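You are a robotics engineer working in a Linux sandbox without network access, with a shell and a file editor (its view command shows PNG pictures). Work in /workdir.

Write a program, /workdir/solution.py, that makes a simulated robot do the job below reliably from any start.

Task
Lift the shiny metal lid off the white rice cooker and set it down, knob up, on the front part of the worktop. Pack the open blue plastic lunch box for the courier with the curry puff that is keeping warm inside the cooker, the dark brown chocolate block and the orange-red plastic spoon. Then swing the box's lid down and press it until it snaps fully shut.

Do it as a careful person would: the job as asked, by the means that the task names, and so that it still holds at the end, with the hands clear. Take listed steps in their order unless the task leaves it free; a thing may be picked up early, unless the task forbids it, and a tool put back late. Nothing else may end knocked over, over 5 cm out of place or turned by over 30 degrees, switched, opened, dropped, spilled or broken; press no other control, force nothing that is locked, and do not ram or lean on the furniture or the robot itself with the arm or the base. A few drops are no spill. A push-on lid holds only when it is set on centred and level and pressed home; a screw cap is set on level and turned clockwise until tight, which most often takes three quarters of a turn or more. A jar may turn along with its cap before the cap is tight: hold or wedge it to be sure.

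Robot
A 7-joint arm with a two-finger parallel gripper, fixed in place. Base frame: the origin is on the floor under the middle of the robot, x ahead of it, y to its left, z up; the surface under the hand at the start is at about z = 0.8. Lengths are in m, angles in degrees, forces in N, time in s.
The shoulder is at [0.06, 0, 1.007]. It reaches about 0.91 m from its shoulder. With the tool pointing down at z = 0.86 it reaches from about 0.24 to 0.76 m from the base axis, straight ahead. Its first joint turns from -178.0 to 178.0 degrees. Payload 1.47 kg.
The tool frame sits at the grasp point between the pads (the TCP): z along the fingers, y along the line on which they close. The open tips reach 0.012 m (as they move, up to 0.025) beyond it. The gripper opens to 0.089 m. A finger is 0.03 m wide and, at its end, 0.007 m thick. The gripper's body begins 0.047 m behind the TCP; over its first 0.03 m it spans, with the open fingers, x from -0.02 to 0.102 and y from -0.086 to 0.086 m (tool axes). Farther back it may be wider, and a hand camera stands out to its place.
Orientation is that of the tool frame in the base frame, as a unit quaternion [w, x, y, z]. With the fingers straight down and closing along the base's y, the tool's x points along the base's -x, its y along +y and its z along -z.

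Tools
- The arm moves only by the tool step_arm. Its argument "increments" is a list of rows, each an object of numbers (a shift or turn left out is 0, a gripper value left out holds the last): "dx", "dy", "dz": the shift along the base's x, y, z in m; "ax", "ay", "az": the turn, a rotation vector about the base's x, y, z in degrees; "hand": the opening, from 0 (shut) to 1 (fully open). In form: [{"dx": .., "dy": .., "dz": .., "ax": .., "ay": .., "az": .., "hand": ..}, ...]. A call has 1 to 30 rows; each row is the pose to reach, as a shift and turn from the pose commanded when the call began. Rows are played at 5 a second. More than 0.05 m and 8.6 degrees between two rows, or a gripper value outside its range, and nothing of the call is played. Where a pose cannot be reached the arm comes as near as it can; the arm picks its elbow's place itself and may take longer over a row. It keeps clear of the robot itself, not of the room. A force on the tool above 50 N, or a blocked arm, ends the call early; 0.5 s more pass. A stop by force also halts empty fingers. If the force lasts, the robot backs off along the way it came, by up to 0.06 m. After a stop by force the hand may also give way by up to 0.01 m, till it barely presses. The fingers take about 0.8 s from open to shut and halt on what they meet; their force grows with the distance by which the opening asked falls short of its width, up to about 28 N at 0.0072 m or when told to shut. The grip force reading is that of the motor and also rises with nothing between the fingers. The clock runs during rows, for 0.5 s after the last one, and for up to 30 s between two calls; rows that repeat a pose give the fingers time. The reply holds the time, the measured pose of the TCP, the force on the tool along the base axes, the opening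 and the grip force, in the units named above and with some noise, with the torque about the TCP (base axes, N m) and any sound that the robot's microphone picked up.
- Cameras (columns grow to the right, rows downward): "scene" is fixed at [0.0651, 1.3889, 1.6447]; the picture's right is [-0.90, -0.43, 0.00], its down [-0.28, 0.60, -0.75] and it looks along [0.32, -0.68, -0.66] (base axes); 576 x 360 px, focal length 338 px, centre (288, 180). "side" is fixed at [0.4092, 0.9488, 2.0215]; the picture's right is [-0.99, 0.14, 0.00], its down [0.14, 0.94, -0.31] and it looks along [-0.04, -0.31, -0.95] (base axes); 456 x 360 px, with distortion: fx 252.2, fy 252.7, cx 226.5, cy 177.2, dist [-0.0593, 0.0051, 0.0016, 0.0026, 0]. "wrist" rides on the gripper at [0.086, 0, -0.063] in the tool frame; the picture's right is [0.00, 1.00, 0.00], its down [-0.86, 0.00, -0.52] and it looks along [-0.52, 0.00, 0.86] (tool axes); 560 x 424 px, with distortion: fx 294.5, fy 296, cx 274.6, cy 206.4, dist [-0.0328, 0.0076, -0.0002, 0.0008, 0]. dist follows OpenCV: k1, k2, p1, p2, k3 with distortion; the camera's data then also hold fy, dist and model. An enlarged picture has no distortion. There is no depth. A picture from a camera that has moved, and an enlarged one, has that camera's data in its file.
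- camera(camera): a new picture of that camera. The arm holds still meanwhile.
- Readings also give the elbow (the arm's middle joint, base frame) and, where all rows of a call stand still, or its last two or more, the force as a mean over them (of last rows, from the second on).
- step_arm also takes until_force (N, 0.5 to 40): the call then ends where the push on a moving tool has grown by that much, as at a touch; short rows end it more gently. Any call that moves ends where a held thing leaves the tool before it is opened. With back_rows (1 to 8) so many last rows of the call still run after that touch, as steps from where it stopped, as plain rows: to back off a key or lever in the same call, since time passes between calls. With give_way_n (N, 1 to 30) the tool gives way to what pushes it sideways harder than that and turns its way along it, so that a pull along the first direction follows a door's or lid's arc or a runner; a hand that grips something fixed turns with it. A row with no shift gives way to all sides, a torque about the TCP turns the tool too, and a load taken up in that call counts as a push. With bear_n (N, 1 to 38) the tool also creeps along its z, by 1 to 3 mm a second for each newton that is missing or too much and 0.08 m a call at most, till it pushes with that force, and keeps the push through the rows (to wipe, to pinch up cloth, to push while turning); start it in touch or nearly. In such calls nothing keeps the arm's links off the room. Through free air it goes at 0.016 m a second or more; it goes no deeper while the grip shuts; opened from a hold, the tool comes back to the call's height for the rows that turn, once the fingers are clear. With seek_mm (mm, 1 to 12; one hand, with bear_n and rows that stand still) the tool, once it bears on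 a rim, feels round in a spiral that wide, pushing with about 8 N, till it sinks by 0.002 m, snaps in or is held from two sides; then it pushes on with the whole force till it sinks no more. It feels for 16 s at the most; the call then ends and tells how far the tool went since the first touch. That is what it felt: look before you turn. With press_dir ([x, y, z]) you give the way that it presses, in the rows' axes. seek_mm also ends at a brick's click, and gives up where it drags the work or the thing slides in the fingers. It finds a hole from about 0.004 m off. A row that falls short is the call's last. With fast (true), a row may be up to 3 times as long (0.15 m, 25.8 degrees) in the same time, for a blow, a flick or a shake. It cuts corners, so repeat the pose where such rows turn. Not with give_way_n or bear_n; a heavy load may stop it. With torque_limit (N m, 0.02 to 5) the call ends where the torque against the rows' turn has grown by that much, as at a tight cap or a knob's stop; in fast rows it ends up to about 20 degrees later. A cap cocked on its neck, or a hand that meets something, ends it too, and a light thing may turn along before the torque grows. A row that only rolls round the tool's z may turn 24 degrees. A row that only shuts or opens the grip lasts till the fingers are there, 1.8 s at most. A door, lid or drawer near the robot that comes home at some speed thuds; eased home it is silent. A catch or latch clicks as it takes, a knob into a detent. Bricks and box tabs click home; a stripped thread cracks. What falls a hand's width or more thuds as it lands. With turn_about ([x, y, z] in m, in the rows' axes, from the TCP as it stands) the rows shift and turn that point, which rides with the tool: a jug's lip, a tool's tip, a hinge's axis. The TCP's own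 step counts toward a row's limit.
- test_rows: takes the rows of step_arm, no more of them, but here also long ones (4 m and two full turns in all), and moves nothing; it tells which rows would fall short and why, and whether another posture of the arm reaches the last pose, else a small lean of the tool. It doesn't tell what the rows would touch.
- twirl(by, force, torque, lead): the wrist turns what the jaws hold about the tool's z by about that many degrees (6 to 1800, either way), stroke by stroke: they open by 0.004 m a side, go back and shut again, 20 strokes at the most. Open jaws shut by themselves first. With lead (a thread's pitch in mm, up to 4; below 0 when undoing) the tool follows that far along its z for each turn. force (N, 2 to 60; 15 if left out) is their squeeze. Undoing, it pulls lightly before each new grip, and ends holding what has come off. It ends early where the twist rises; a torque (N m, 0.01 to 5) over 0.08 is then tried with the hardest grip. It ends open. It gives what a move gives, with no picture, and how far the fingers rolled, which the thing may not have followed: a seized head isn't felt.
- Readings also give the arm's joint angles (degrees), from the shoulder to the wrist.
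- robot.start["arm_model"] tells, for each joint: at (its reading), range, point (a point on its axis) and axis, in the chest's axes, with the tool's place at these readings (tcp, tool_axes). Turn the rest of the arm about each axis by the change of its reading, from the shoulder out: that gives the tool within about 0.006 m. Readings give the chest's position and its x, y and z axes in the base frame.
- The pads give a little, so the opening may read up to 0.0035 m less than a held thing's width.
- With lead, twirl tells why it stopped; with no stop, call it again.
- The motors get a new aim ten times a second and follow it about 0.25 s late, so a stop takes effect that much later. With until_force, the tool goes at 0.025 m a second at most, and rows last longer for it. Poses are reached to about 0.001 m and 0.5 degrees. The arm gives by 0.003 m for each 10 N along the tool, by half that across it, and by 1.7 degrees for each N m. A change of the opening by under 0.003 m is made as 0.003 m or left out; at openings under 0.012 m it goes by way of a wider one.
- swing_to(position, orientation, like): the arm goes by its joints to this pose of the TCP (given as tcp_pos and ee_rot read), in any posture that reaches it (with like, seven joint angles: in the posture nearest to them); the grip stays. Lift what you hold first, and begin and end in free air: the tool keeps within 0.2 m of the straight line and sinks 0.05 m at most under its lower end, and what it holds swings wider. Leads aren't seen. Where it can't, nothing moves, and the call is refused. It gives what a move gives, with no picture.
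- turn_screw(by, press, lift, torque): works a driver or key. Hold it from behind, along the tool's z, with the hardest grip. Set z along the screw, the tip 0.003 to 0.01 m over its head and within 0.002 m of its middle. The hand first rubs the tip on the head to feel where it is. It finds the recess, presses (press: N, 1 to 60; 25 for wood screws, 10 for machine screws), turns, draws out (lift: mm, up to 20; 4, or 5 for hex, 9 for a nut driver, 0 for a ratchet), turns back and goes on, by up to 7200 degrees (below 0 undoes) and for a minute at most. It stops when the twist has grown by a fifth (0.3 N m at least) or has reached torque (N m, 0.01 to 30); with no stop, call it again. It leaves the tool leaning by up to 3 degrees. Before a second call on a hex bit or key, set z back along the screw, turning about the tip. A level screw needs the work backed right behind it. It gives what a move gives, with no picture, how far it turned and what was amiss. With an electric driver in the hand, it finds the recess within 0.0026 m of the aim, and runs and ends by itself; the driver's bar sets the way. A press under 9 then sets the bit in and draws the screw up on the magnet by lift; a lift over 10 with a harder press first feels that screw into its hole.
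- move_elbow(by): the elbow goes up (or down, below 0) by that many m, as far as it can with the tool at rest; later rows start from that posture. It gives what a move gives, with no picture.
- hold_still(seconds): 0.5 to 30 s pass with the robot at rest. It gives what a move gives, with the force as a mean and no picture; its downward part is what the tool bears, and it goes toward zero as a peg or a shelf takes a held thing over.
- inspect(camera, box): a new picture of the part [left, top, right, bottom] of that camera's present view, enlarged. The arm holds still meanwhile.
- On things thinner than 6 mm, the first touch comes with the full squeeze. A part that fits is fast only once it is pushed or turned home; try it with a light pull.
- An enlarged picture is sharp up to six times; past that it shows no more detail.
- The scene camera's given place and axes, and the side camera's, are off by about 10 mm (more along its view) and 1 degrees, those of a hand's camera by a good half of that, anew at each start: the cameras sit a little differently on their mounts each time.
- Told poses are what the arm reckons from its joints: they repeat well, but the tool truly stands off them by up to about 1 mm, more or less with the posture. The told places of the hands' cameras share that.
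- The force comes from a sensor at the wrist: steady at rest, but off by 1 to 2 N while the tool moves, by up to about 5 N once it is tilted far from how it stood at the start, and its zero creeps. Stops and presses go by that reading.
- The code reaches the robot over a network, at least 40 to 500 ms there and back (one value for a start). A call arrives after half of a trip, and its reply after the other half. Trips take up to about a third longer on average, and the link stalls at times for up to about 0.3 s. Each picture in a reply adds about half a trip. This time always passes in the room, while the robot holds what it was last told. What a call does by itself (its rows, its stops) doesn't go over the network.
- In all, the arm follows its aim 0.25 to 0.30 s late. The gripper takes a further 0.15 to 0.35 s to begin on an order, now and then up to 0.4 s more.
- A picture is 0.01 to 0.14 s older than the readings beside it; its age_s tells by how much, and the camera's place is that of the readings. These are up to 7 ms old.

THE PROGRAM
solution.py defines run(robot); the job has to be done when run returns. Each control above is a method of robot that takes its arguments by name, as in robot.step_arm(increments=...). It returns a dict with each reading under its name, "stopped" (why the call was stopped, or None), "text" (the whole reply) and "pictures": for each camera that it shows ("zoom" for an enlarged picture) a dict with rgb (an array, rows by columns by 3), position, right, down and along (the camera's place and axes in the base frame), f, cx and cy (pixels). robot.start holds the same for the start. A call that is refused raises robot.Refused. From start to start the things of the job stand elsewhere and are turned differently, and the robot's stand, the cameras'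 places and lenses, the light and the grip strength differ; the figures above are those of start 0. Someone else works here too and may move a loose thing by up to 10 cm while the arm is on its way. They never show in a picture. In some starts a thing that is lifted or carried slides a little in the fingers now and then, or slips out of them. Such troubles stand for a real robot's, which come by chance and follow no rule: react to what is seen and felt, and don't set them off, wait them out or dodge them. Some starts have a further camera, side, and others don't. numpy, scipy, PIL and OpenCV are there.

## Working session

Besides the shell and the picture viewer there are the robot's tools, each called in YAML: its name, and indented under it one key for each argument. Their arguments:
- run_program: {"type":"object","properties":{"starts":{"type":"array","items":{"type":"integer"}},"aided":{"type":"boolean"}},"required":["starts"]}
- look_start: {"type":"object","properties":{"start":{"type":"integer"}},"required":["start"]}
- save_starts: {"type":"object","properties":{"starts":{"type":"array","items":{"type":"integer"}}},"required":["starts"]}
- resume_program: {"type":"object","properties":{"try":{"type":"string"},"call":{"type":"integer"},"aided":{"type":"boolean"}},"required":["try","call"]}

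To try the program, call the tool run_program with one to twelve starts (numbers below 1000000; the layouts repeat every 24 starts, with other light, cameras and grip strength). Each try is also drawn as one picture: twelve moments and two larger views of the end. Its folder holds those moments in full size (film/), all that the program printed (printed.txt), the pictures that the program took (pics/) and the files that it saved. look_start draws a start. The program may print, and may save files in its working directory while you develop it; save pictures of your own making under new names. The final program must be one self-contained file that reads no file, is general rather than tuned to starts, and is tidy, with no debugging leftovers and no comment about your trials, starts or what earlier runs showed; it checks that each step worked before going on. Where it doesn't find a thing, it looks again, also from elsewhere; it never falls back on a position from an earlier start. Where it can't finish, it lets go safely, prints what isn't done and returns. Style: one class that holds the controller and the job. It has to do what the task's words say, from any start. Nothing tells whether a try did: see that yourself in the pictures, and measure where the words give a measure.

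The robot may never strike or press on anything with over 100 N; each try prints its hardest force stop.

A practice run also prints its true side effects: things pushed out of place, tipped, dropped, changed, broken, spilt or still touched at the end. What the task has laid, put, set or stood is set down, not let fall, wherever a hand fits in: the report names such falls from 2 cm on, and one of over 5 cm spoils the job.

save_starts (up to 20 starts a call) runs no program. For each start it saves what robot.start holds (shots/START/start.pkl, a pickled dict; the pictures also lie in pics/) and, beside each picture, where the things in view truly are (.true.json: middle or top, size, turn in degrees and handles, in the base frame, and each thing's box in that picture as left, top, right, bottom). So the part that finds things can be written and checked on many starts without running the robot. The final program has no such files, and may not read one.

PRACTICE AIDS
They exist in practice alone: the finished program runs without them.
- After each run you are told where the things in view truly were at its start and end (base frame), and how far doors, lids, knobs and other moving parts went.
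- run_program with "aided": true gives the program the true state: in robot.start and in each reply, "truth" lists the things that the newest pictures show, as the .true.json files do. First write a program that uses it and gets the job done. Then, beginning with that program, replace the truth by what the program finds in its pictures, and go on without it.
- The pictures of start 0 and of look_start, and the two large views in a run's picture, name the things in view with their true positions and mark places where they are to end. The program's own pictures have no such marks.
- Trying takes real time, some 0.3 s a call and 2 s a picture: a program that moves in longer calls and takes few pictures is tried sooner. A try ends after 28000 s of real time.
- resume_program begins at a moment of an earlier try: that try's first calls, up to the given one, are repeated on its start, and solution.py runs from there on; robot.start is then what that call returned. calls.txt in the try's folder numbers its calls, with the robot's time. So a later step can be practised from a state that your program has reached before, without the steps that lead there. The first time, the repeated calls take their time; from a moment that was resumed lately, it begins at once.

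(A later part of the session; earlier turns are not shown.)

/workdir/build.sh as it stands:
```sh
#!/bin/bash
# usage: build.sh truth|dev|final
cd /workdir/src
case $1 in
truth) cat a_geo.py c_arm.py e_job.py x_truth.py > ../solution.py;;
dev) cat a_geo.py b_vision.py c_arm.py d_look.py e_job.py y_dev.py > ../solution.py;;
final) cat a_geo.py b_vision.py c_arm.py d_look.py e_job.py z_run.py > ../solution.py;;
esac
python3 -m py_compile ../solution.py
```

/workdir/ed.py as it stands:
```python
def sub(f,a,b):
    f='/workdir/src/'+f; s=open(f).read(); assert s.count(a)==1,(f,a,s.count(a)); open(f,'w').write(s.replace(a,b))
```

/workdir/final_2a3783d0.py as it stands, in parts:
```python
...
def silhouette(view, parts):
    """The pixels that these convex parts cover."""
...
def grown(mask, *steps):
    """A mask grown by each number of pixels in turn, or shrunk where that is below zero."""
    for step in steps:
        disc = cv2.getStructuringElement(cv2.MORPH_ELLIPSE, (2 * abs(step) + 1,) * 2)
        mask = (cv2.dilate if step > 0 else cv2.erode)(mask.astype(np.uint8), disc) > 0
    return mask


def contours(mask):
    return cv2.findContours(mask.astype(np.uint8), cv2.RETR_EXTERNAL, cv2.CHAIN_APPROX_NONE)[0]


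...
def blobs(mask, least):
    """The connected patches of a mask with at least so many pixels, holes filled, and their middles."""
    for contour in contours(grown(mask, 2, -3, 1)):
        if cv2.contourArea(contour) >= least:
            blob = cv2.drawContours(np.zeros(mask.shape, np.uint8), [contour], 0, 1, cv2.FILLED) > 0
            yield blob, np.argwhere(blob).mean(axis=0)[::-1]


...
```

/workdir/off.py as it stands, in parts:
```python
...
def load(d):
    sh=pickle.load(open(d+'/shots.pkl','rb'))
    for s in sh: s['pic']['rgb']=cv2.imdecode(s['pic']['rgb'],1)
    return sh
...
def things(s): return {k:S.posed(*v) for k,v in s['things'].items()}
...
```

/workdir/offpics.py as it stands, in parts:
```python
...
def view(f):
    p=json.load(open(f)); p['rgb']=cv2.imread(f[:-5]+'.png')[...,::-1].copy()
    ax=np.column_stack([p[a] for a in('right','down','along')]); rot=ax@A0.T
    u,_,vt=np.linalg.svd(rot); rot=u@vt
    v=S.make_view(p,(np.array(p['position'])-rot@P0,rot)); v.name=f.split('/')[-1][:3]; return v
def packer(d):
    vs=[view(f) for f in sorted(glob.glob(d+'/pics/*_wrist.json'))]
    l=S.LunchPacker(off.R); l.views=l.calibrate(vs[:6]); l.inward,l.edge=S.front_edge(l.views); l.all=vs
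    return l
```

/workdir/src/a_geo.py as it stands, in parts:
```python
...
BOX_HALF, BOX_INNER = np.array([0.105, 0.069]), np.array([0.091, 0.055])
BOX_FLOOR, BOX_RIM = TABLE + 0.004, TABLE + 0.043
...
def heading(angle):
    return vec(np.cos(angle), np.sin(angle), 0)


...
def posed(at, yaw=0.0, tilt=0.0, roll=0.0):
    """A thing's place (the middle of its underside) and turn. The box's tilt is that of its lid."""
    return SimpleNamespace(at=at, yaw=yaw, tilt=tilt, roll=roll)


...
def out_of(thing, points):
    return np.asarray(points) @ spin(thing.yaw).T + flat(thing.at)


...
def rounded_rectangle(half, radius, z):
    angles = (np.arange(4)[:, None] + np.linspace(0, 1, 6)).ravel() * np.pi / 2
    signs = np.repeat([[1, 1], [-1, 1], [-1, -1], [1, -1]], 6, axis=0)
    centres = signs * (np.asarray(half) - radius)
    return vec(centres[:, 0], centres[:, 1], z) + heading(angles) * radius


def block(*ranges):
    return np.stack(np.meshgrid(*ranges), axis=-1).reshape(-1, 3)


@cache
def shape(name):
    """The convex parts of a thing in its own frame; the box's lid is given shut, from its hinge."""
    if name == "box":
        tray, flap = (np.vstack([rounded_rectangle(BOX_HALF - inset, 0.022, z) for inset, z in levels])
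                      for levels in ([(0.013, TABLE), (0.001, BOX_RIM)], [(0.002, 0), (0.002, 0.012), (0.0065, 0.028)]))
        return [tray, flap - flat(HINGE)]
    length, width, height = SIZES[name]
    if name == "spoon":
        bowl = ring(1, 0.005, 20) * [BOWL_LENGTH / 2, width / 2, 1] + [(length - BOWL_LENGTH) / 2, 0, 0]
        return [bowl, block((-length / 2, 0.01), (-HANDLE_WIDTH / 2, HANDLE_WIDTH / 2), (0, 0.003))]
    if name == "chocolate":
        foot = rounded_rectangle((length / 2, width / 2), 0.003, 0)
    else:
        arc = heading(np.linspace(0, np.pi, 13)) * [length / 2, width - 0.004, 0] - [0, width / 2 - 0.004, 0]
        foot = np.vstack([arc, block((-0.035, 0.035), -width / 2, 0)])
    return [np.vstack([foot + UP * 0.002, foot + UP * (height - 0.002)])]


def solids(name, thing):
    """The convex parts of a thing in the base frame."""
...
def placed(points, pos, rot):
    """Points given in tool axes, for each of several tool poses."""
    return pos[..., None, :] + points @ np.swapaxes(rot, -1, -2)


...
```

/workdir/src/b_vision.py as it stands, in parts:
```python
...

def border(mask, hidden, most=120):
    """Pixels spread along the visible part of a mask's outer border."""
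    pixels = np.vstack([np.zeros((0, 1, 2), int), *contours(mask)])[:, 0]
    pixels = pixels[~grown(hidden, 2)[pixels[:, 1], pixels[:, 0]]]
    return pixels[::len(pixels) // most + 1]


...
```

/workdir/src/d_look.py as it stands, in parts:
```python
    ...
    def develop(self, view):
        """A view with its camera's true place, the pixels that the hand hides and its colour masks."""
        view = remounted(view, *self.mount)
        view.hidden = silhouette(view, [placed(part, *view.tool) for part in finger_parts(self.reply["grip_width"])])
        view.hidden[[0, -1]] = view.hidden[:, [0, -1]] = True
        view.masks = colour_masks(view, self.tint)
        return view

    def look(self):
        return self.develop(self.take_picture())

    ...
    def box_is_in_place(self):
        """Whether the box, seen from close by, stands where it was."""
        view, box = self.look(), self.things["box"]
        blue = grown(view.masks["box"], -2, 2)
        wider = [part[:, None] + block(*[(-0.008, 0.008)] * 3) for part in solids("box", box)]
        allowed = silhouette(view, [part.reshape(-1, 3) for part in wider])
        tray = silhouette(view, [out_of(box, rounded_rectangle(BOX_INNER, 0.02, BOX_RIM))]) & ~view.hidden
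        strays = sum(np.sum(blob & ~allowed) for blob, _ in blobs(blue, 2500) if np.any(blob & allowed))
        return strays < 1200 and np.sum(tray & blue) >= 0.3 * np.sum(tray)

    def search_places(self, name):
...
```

```bash
cd /workdir && grep -H "MOVED" runs/*/log.txt | grep -v "curry puff" | cut -c1-150; grep -c "BOX MOVED" runs/*/log.txt | grep -v ":0"
cat > t_box2.py <<'E'
import sys,glob,numpy as np,cv2,off,solution as S
from multiprocessing import Pool
def measure(view,box,s):
    blue=S.grown(view.masks['box'],-2,2)
    wider=[part[:,None]+S.block(*[(-0.008,0.008)]*3) for part in S.solids('box',box)]
    allowed=S.silhouette(view,[p.reshape(-1,3) for p in wider])
    tray=S.silhouette(view,[S.out_of(box,S.rounded_rectangle(S.BOX_INNER,0.02,S.BOX_RIM))])&~view.hidden
    found=np.any([b for b,_ in S.blobs(blue,2500) if np.any(b&allowed)]+[np.zeros_like(blue)],axis=0)
    old=np.sum(found&~allowed)<1200 and np.sum(tray&blue)>=0.3*tray.sum()
    hull=np.zeros(blue.shape,np.uint8)
    if found.any(): cv2.fillConvexPoly(hull,cv2.convexHull(np.vstack(S.contours(found))),1)
    held=np.zeros_like(blue)
    if s['load']:
        pts=S.placed(s['load']['points'],s['pos'],s['rot'])
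        held=S.silhouette(view,[(pts[:,None]+S.block((-0.008,0.008),(-0.008,0.008),(-0.008,0.028))).reshape(-1,3)])
    a=tray&(hull==0)&view.masks['pale']
    return old,int(np.sum(a&~held)),int(np.sum(a&~view.masks['yellow'])),int(np.sum(tray&~held&S.grown(view.masks['worktop'],-3)))
def one(d):
    try: l=off.packer(d)
    except Exception: return []
    out=[]
    for i,s in enumerate(l.sh):
        if s['tag']=='check box':
            l.reply={'grip_width':s['width']}; v=l.develop(off.view(s)); b=off.things(s)['box']
            sh=[measure(v,S.posed(b.at+S.heading(a)*r,b.yaw,b.tilt),s) for r in (0.03,0.06) for a in np.arange(6)*np.pi/3]
            out.append((d[5:],i,measure(v,b,s),sh,s['load'] and s['load']['name']))
    return out
if __name__=='__main__':
    ds=[d[:-9] for d in sorted(glob.glob('runs/0[234]*/maps.pkl'))][-75:]
    with Pool(2) as p: R=sum(p.map(one,ds),[])
    for k in (1,2,3):
        print('largest',k,[(r[0][-3:],r[1],r[4] and r[4][0:2],r[2][k]) for r in sorted(R,key=lambda r:-r[2][k])[:14]])
        for T in (1e9,6000,2500,1200,600): print(T,'caught 3cm %.2f 6cm %.2f'%tuple(np.mean([(not m[0]) or m[k]>T for r in R for m in r[3][o:o+6]]) for o in (0,6)))
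E
time python3 t_box2.py
```

```text
runs/021_start2/log.txt:SEEN spoon [0.3457 0.326  0.804 ] 76 0 score 0.94 shown 1.00 MOVED d 8 0.1s
runs/022_start10/log.txt:SEEN chocolate [0.4016 0.3888 0.8   ] 76 0 score 0.84 shown 1.00 MOVED d 359 0.1s
runs/022_start12/log.txt:SEEN chocolate [0.3246 0.5364 0.8   ] 36 0 score 0.95 shown 1.00 MOVED d 58 0.1s
runs/022_start12/log.txt:SEEN chocolate [0.346  0.5246 0.8   ] 34 0 score 0.94 shown 1.00 MOVED d 24 0.1s
runs/022_start5/log.txt:SEEN chocolate [0.4229 0.3856 0.8   ] 63 0 score 0.96 shown 1.00 MOVED d 66 0.1s
runs/022_start7/log.txt:SEEN chocolate [ 0.4663 -0.3736  0.8   ] 0 0 score 0.80 shown 0.58 MOVED d 488 0.1s
runs/023_start10/log.txt:SEEN spoon [0.4465 0.6206 0.8   ] 48 0 score 0.94 shown 0.68 MOVED d 93 0.1s
runs/024_start14/log.txt:SEEN spoon [ 0.5653 -0.055   0.8   ] 194 0 score 0.94 shown 1.00 MOVED d 81 0.1s
runs/024_start17/log.txt:SEEN chocolate [ 0.8083 -0.0403  0.8   ] -17 0 score 0.91 shown 1.00 MOVED d 98 0.1s
runs/024_start18/log.txt:SEEN chocolate [0.4617 0.719  0.8   ] 62 0 score 0.95 shown 0.88 MOVED d 79 0.1s
runs/025_start96/log.txt:SEEN spoon [0.3366 0.2964 0.804 ] 52 0 score 0.94 shown 1.00 MOVED d 3 0.1s
runs/026_start102/log.txt:SEEN chocolate [0.2848 0.0458 0.8   ] 113 0 score 0.95 shown 1.00 MOVED d 91 0.1s
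runs/029_start113/log.txt:SEEN spoon [0.7736 0.0646 0.8   ] 281 0 score 0.96 shown 0.64 MOVED d 86 0.1s
runs/029_start121/log.txt:SEEN chocolate [0.3578 0.2713 0.8   ] 152 0 score 0.95 shown 1.00 MOVED d 94 0.1s
runs/029_start130/log.txt:SEEN spoon [0.3724 0.7011 0.8   ] 55 0 score 0.91 shown 0.85 MOVED d 81 0.1s
runs/036_start251/log.txt:SEEN chocolate [0.3502 0.5762 0.8   ] 49 0 score 0.94 shown 1.00 MOVED d 93 0.1s
runs/036_start278/log.txt:SEEN spoon [ 0.5766 -0.0627  0.8   ] 186 0 score 0.93 shown 1.00 MOVED d 92 0.1s
runs/041_start144/log.txt:SEEN chocolate [0.311  0.5564 0.8   ] 92 0 score 0.95 shown 0.75 MOVED d 77 0.1s
runs/046_start167/log.txt:SEEN spoon [0.4123 0.5116 0.8   ] 13 0 score 0.97 shown 0.64 MOVED d 12 0.1s
runs/046_start168/log.txt:SEEN chocolate [0.4272 0.3976 0.8098] -50 7 score 0.94 shown 1.00 MOVED d 10 0.1s
largest 1 [('168', 32, 'ch', 21181), ('168', 31, 'ch', 21147), ('168', 35, 'ch', 20951), ('168', 33, 'ch', 20941), ('168', 34, 'ch', 20852), ('120', 20, 'sp', 3169), ('216', 20, 'sp', 2477), ('130', 25, None, 901), ('131', 17, 'ch', 641), ('103', 13, 'cu', 579), ('114', 13, 'cu', 521), ('114', 16, 'ch', 446), ('118', 13, 'cu', 282), ('103', 16, 'ch', 0)]
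1000000000.0 caught 3cm 0.57 6cm 0.81
6000 caught 3cm 0.73 6cm 0.97
2500 caught 3cm 0.83 6cm 0.99
1200 caught 3cm 0.86 6cm 0.99
600 caught 3cm 0.88 6cm 1.00
largest 2 [('168', 34, 'ch', 5152), ('168', 31, 'ch', 5116), ('168', 35, 'ch', 5033), ('168', 32, 'ch', 5024), ('168', 33, 'ch', 5001), ('120', 20, 'sp', 1632), ('216', 20, 'sp', 1593), ('103', 13, 'cu', 579), ('114', 13, 'cu', 521), ('171', 14, 'cu', 437), ('105', 14, 'cu', 430), ('131', 17, 'ch', 311), ('135', 14, 'cu', 304), ('114', 16, 'ch', 254)]
1000000000.0 caught 3cm 0.57 6cm 0.81
6000 caught 3cm 0.60 6cm 0.89
2500 caught 3cm 0.68 6cm 0.94
1200 caught 3cm 0.77 6cm 0.96
600 caught 3cm 0.82 6cm 0.97
largest 3 [('168', 32, 'ch', 17337), ('168', 31, 'ch', 17136), ('168', 34, 'ch', 17094), ('168', 35, 'ch', 17071), ('168', 33, 'ch', 16978), ('216', 17, 'ch', 12264), ('134', 20, 'ch', 12115), ('116', 16, 'ch', 11921), ('159', 17, 'ch', 11832), ('263', 17, 'ch', 11812), ('t96', 16, 'ch', 11096), ('254', 19, 'ch', 11072), ('121', 21, 'ch', 10252), ('120', 20, 'sp', 9890)]
1000000000.0 caught 3cm 0.57 6cm 0.81
6000 caught 3cm 0.73 6cm 0.94
2500 caught 3cm 0.85 6cm 0.96
1200 caught 3cm 0.91 6cm 0.97
600 caught 3cm 0.93 6cm 0.98
real	0m55.522s
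user	1m45.507s
sys	0m1.423s
```

```bash
cd /workdir && python3 - <<'E'
from ed import sub
sub('d_look.py','''        """Whether the box, seen from close by, stands where it was."""
        view, box = self.look(), self.things["box"]
        blue = grown(view.masks["box"], -2, 2)
        wider = [part[:, None] + block(*[(-0.008, 0.008)] * 3) for part in solids("box", box)]
        allowed = silhouette(view, [part.reshape(-1, 3) for part in wider])
        tray = silhouette(view, [out_of(box, rounded_rectangle(BOX_INNER, 0.02, BOX_RIM))]) & ~view.hidden
        strays = sum(np.sum(blob & ~allowed) for blob, _ in blobs(blue, 2500) if np.any(blob & allowed))
        return strays < 1200 and np.sum(tray & blue) >= 0.3 * np.sum(tray)
''','''        """Whether the box stands where it was: from close by, no blue shows beside it and no worktop in it."""
        view, box = self.look(), self.things["box"]
        blue = grown(view.masks["box"], -2, 2)
        allowed = silhouette(view, [padded(part, 0.008) for part in solids("box", box)])
        tray = silhouette(view, [out_of(box, rounded_rectangle(BOX_INNER, 0.02, BOX_RIM))]) & ~view.hidden
        held = silhouette(view, [padded(placed(self.load.points, *view.tool), 0.016)] if self.load else [])
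        seen = np.any([blue & False] + [blob for blob, _ in blobs(blue, 2500) if np.any(blob & allowed)], axis=0)
        bare = tray & view.masks["pale"] & ~convex(seen) & ~held
        return np.sum(seen & ~allowed) < 1200 and np.sum(bare) < 2500 and np.sum(tray & blue) >= 0.3 * np.sum(tray)
''')
sub('a_geo.py','''@cache
def shape(name):''','''def padded(points, margin):
    """The corners of a cube around each point."""
    return (points[:, None] + block(*[(-margin, margin)] * 3)).reshape(-1, 3)


@cache
def shape(name):''')
sub('b_vision.py','''def border(mask, hidden, most=120):''','''def convex(mask):
    """The pixels within a mask's convex hull."""
    hulls = [cv2.convexHull(np.vstack(contours(mask)))] if mask.any() else []
    return cv2.drawContours(np.zeros(mask.shape, np.uint8), hulls, -1, 1, cv2.FILLED) > 0


def border(mask, hidden, most=120):''')
E
./build.sh dev
cat > t_box3.py <<'E'
import sys,glob,numpy as np,cv2,off,solution as S
from types import SimpleNamespace as N
from multiprocessing import Pool
def one(d):
    try: l=off.packer(d)
    except Exception: return []
    out=[]
    for i,s in enumerate(l.sh):
        if s['tag']=='check box':
            l.reply={'grip_width':s['width']}; v=l.develop(off.view(s)); b=off.things(s)['box']
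            l.look=lambda v=v:v; l.load=s['load'] and N(**s['load'])
            def f(bb): l.things['box']=bb; return l.box_is_in_place()
            out.append((d[5:],i,f(b),[f(S.posed(b.at+S.heading(a)*r,b.yaw,b.tilt)) for r in (0.03,0.06) for a in np.arange(6)*np.pi/3],s['load'] and s['load']['name']))
    return out
if __name__=='__main__':
    print(S.convex(np.zeros((5,5),bool)).sum())
    ds=[d[:-9] for d in sorted(glob.glob('runs/0[234]*/maps.pkl'))][-100:]
    with Pool(2) as p: R=sum(p.map(one,ds),[])
    print(len(R),'rejects',[(r[0],r[1],r[4]) for r in R if not r[2]])
    print('caught',1-np.mean([r[3][:6] for r in R]),1-np.mean([r[3][6:] for r in R]))
E
time python3 t_box3.py
```

```text
0
360 rejects [('029_start120', 20, 'spoon'), ('046_start168', 31, 'chocolate'), ('046_start168', 32, 'chocolate'), ('046_start168', 33, 'chocolate'), ('046_start168', 34, 'chocolate'), ('046_start168', 35, 'chocolate')]
caught 0.8175925925925926 0.986574074074074
real	1m10.869s
user	2m9.704s
sys	0m3.118s
```

```bash
cd /workdir && ./build.sh final && md5sum solution.py && awk 'length>120' solution.py | wc -l && python3 -m pyflakes solution.py 2>&1 | head; wc -l solution.py; grep -n "#" solution.py | cut -c1-140
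```

```text
95d18a33fc90a95e0b54b8d590ca9b5a  solution.py
0
python3.13: No module named pyflakes
1563 solution.py
19:# Sizes are in metres, angles in radians unless they go through DEG.
42:# How each thing is gripped: spare opening, height of the fingertips and of the grip over its foot,
43:# the hand's most skew and roll, its least and most pitch, and its least, best and most shift along it.
44:# The spoon's thin handle is pinched with the corners of the pads, which reach down to the worktop.
55:# The costs above which a pose is too tight to be worth trying, and too tight to be safe.
58:# Where the items go in the box's frame; the lane along the hinge is kept for the spoon.
64:# The lid's middle is aimed this far behind the worktop's front edge.
67:# The lid and the search for a thing stay within this distance past the cooker, toward the crowded end.
70:# The logarithm of the brightness from which a colour channel may be clipped.
78:# ---------------------------------------------------------------- geometry
391:# ------------------------------------------------------------------ vision
712:    # ------------------------------------------------------------ moving
811:    # ---------------------------------------------------------- planning
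1063:    # ----------------------------------------------------------- looking
1306:    # ----------------------------------------------------------- the job
1415:        # Should the lid not come to stand here, the next spot has to be another.
```

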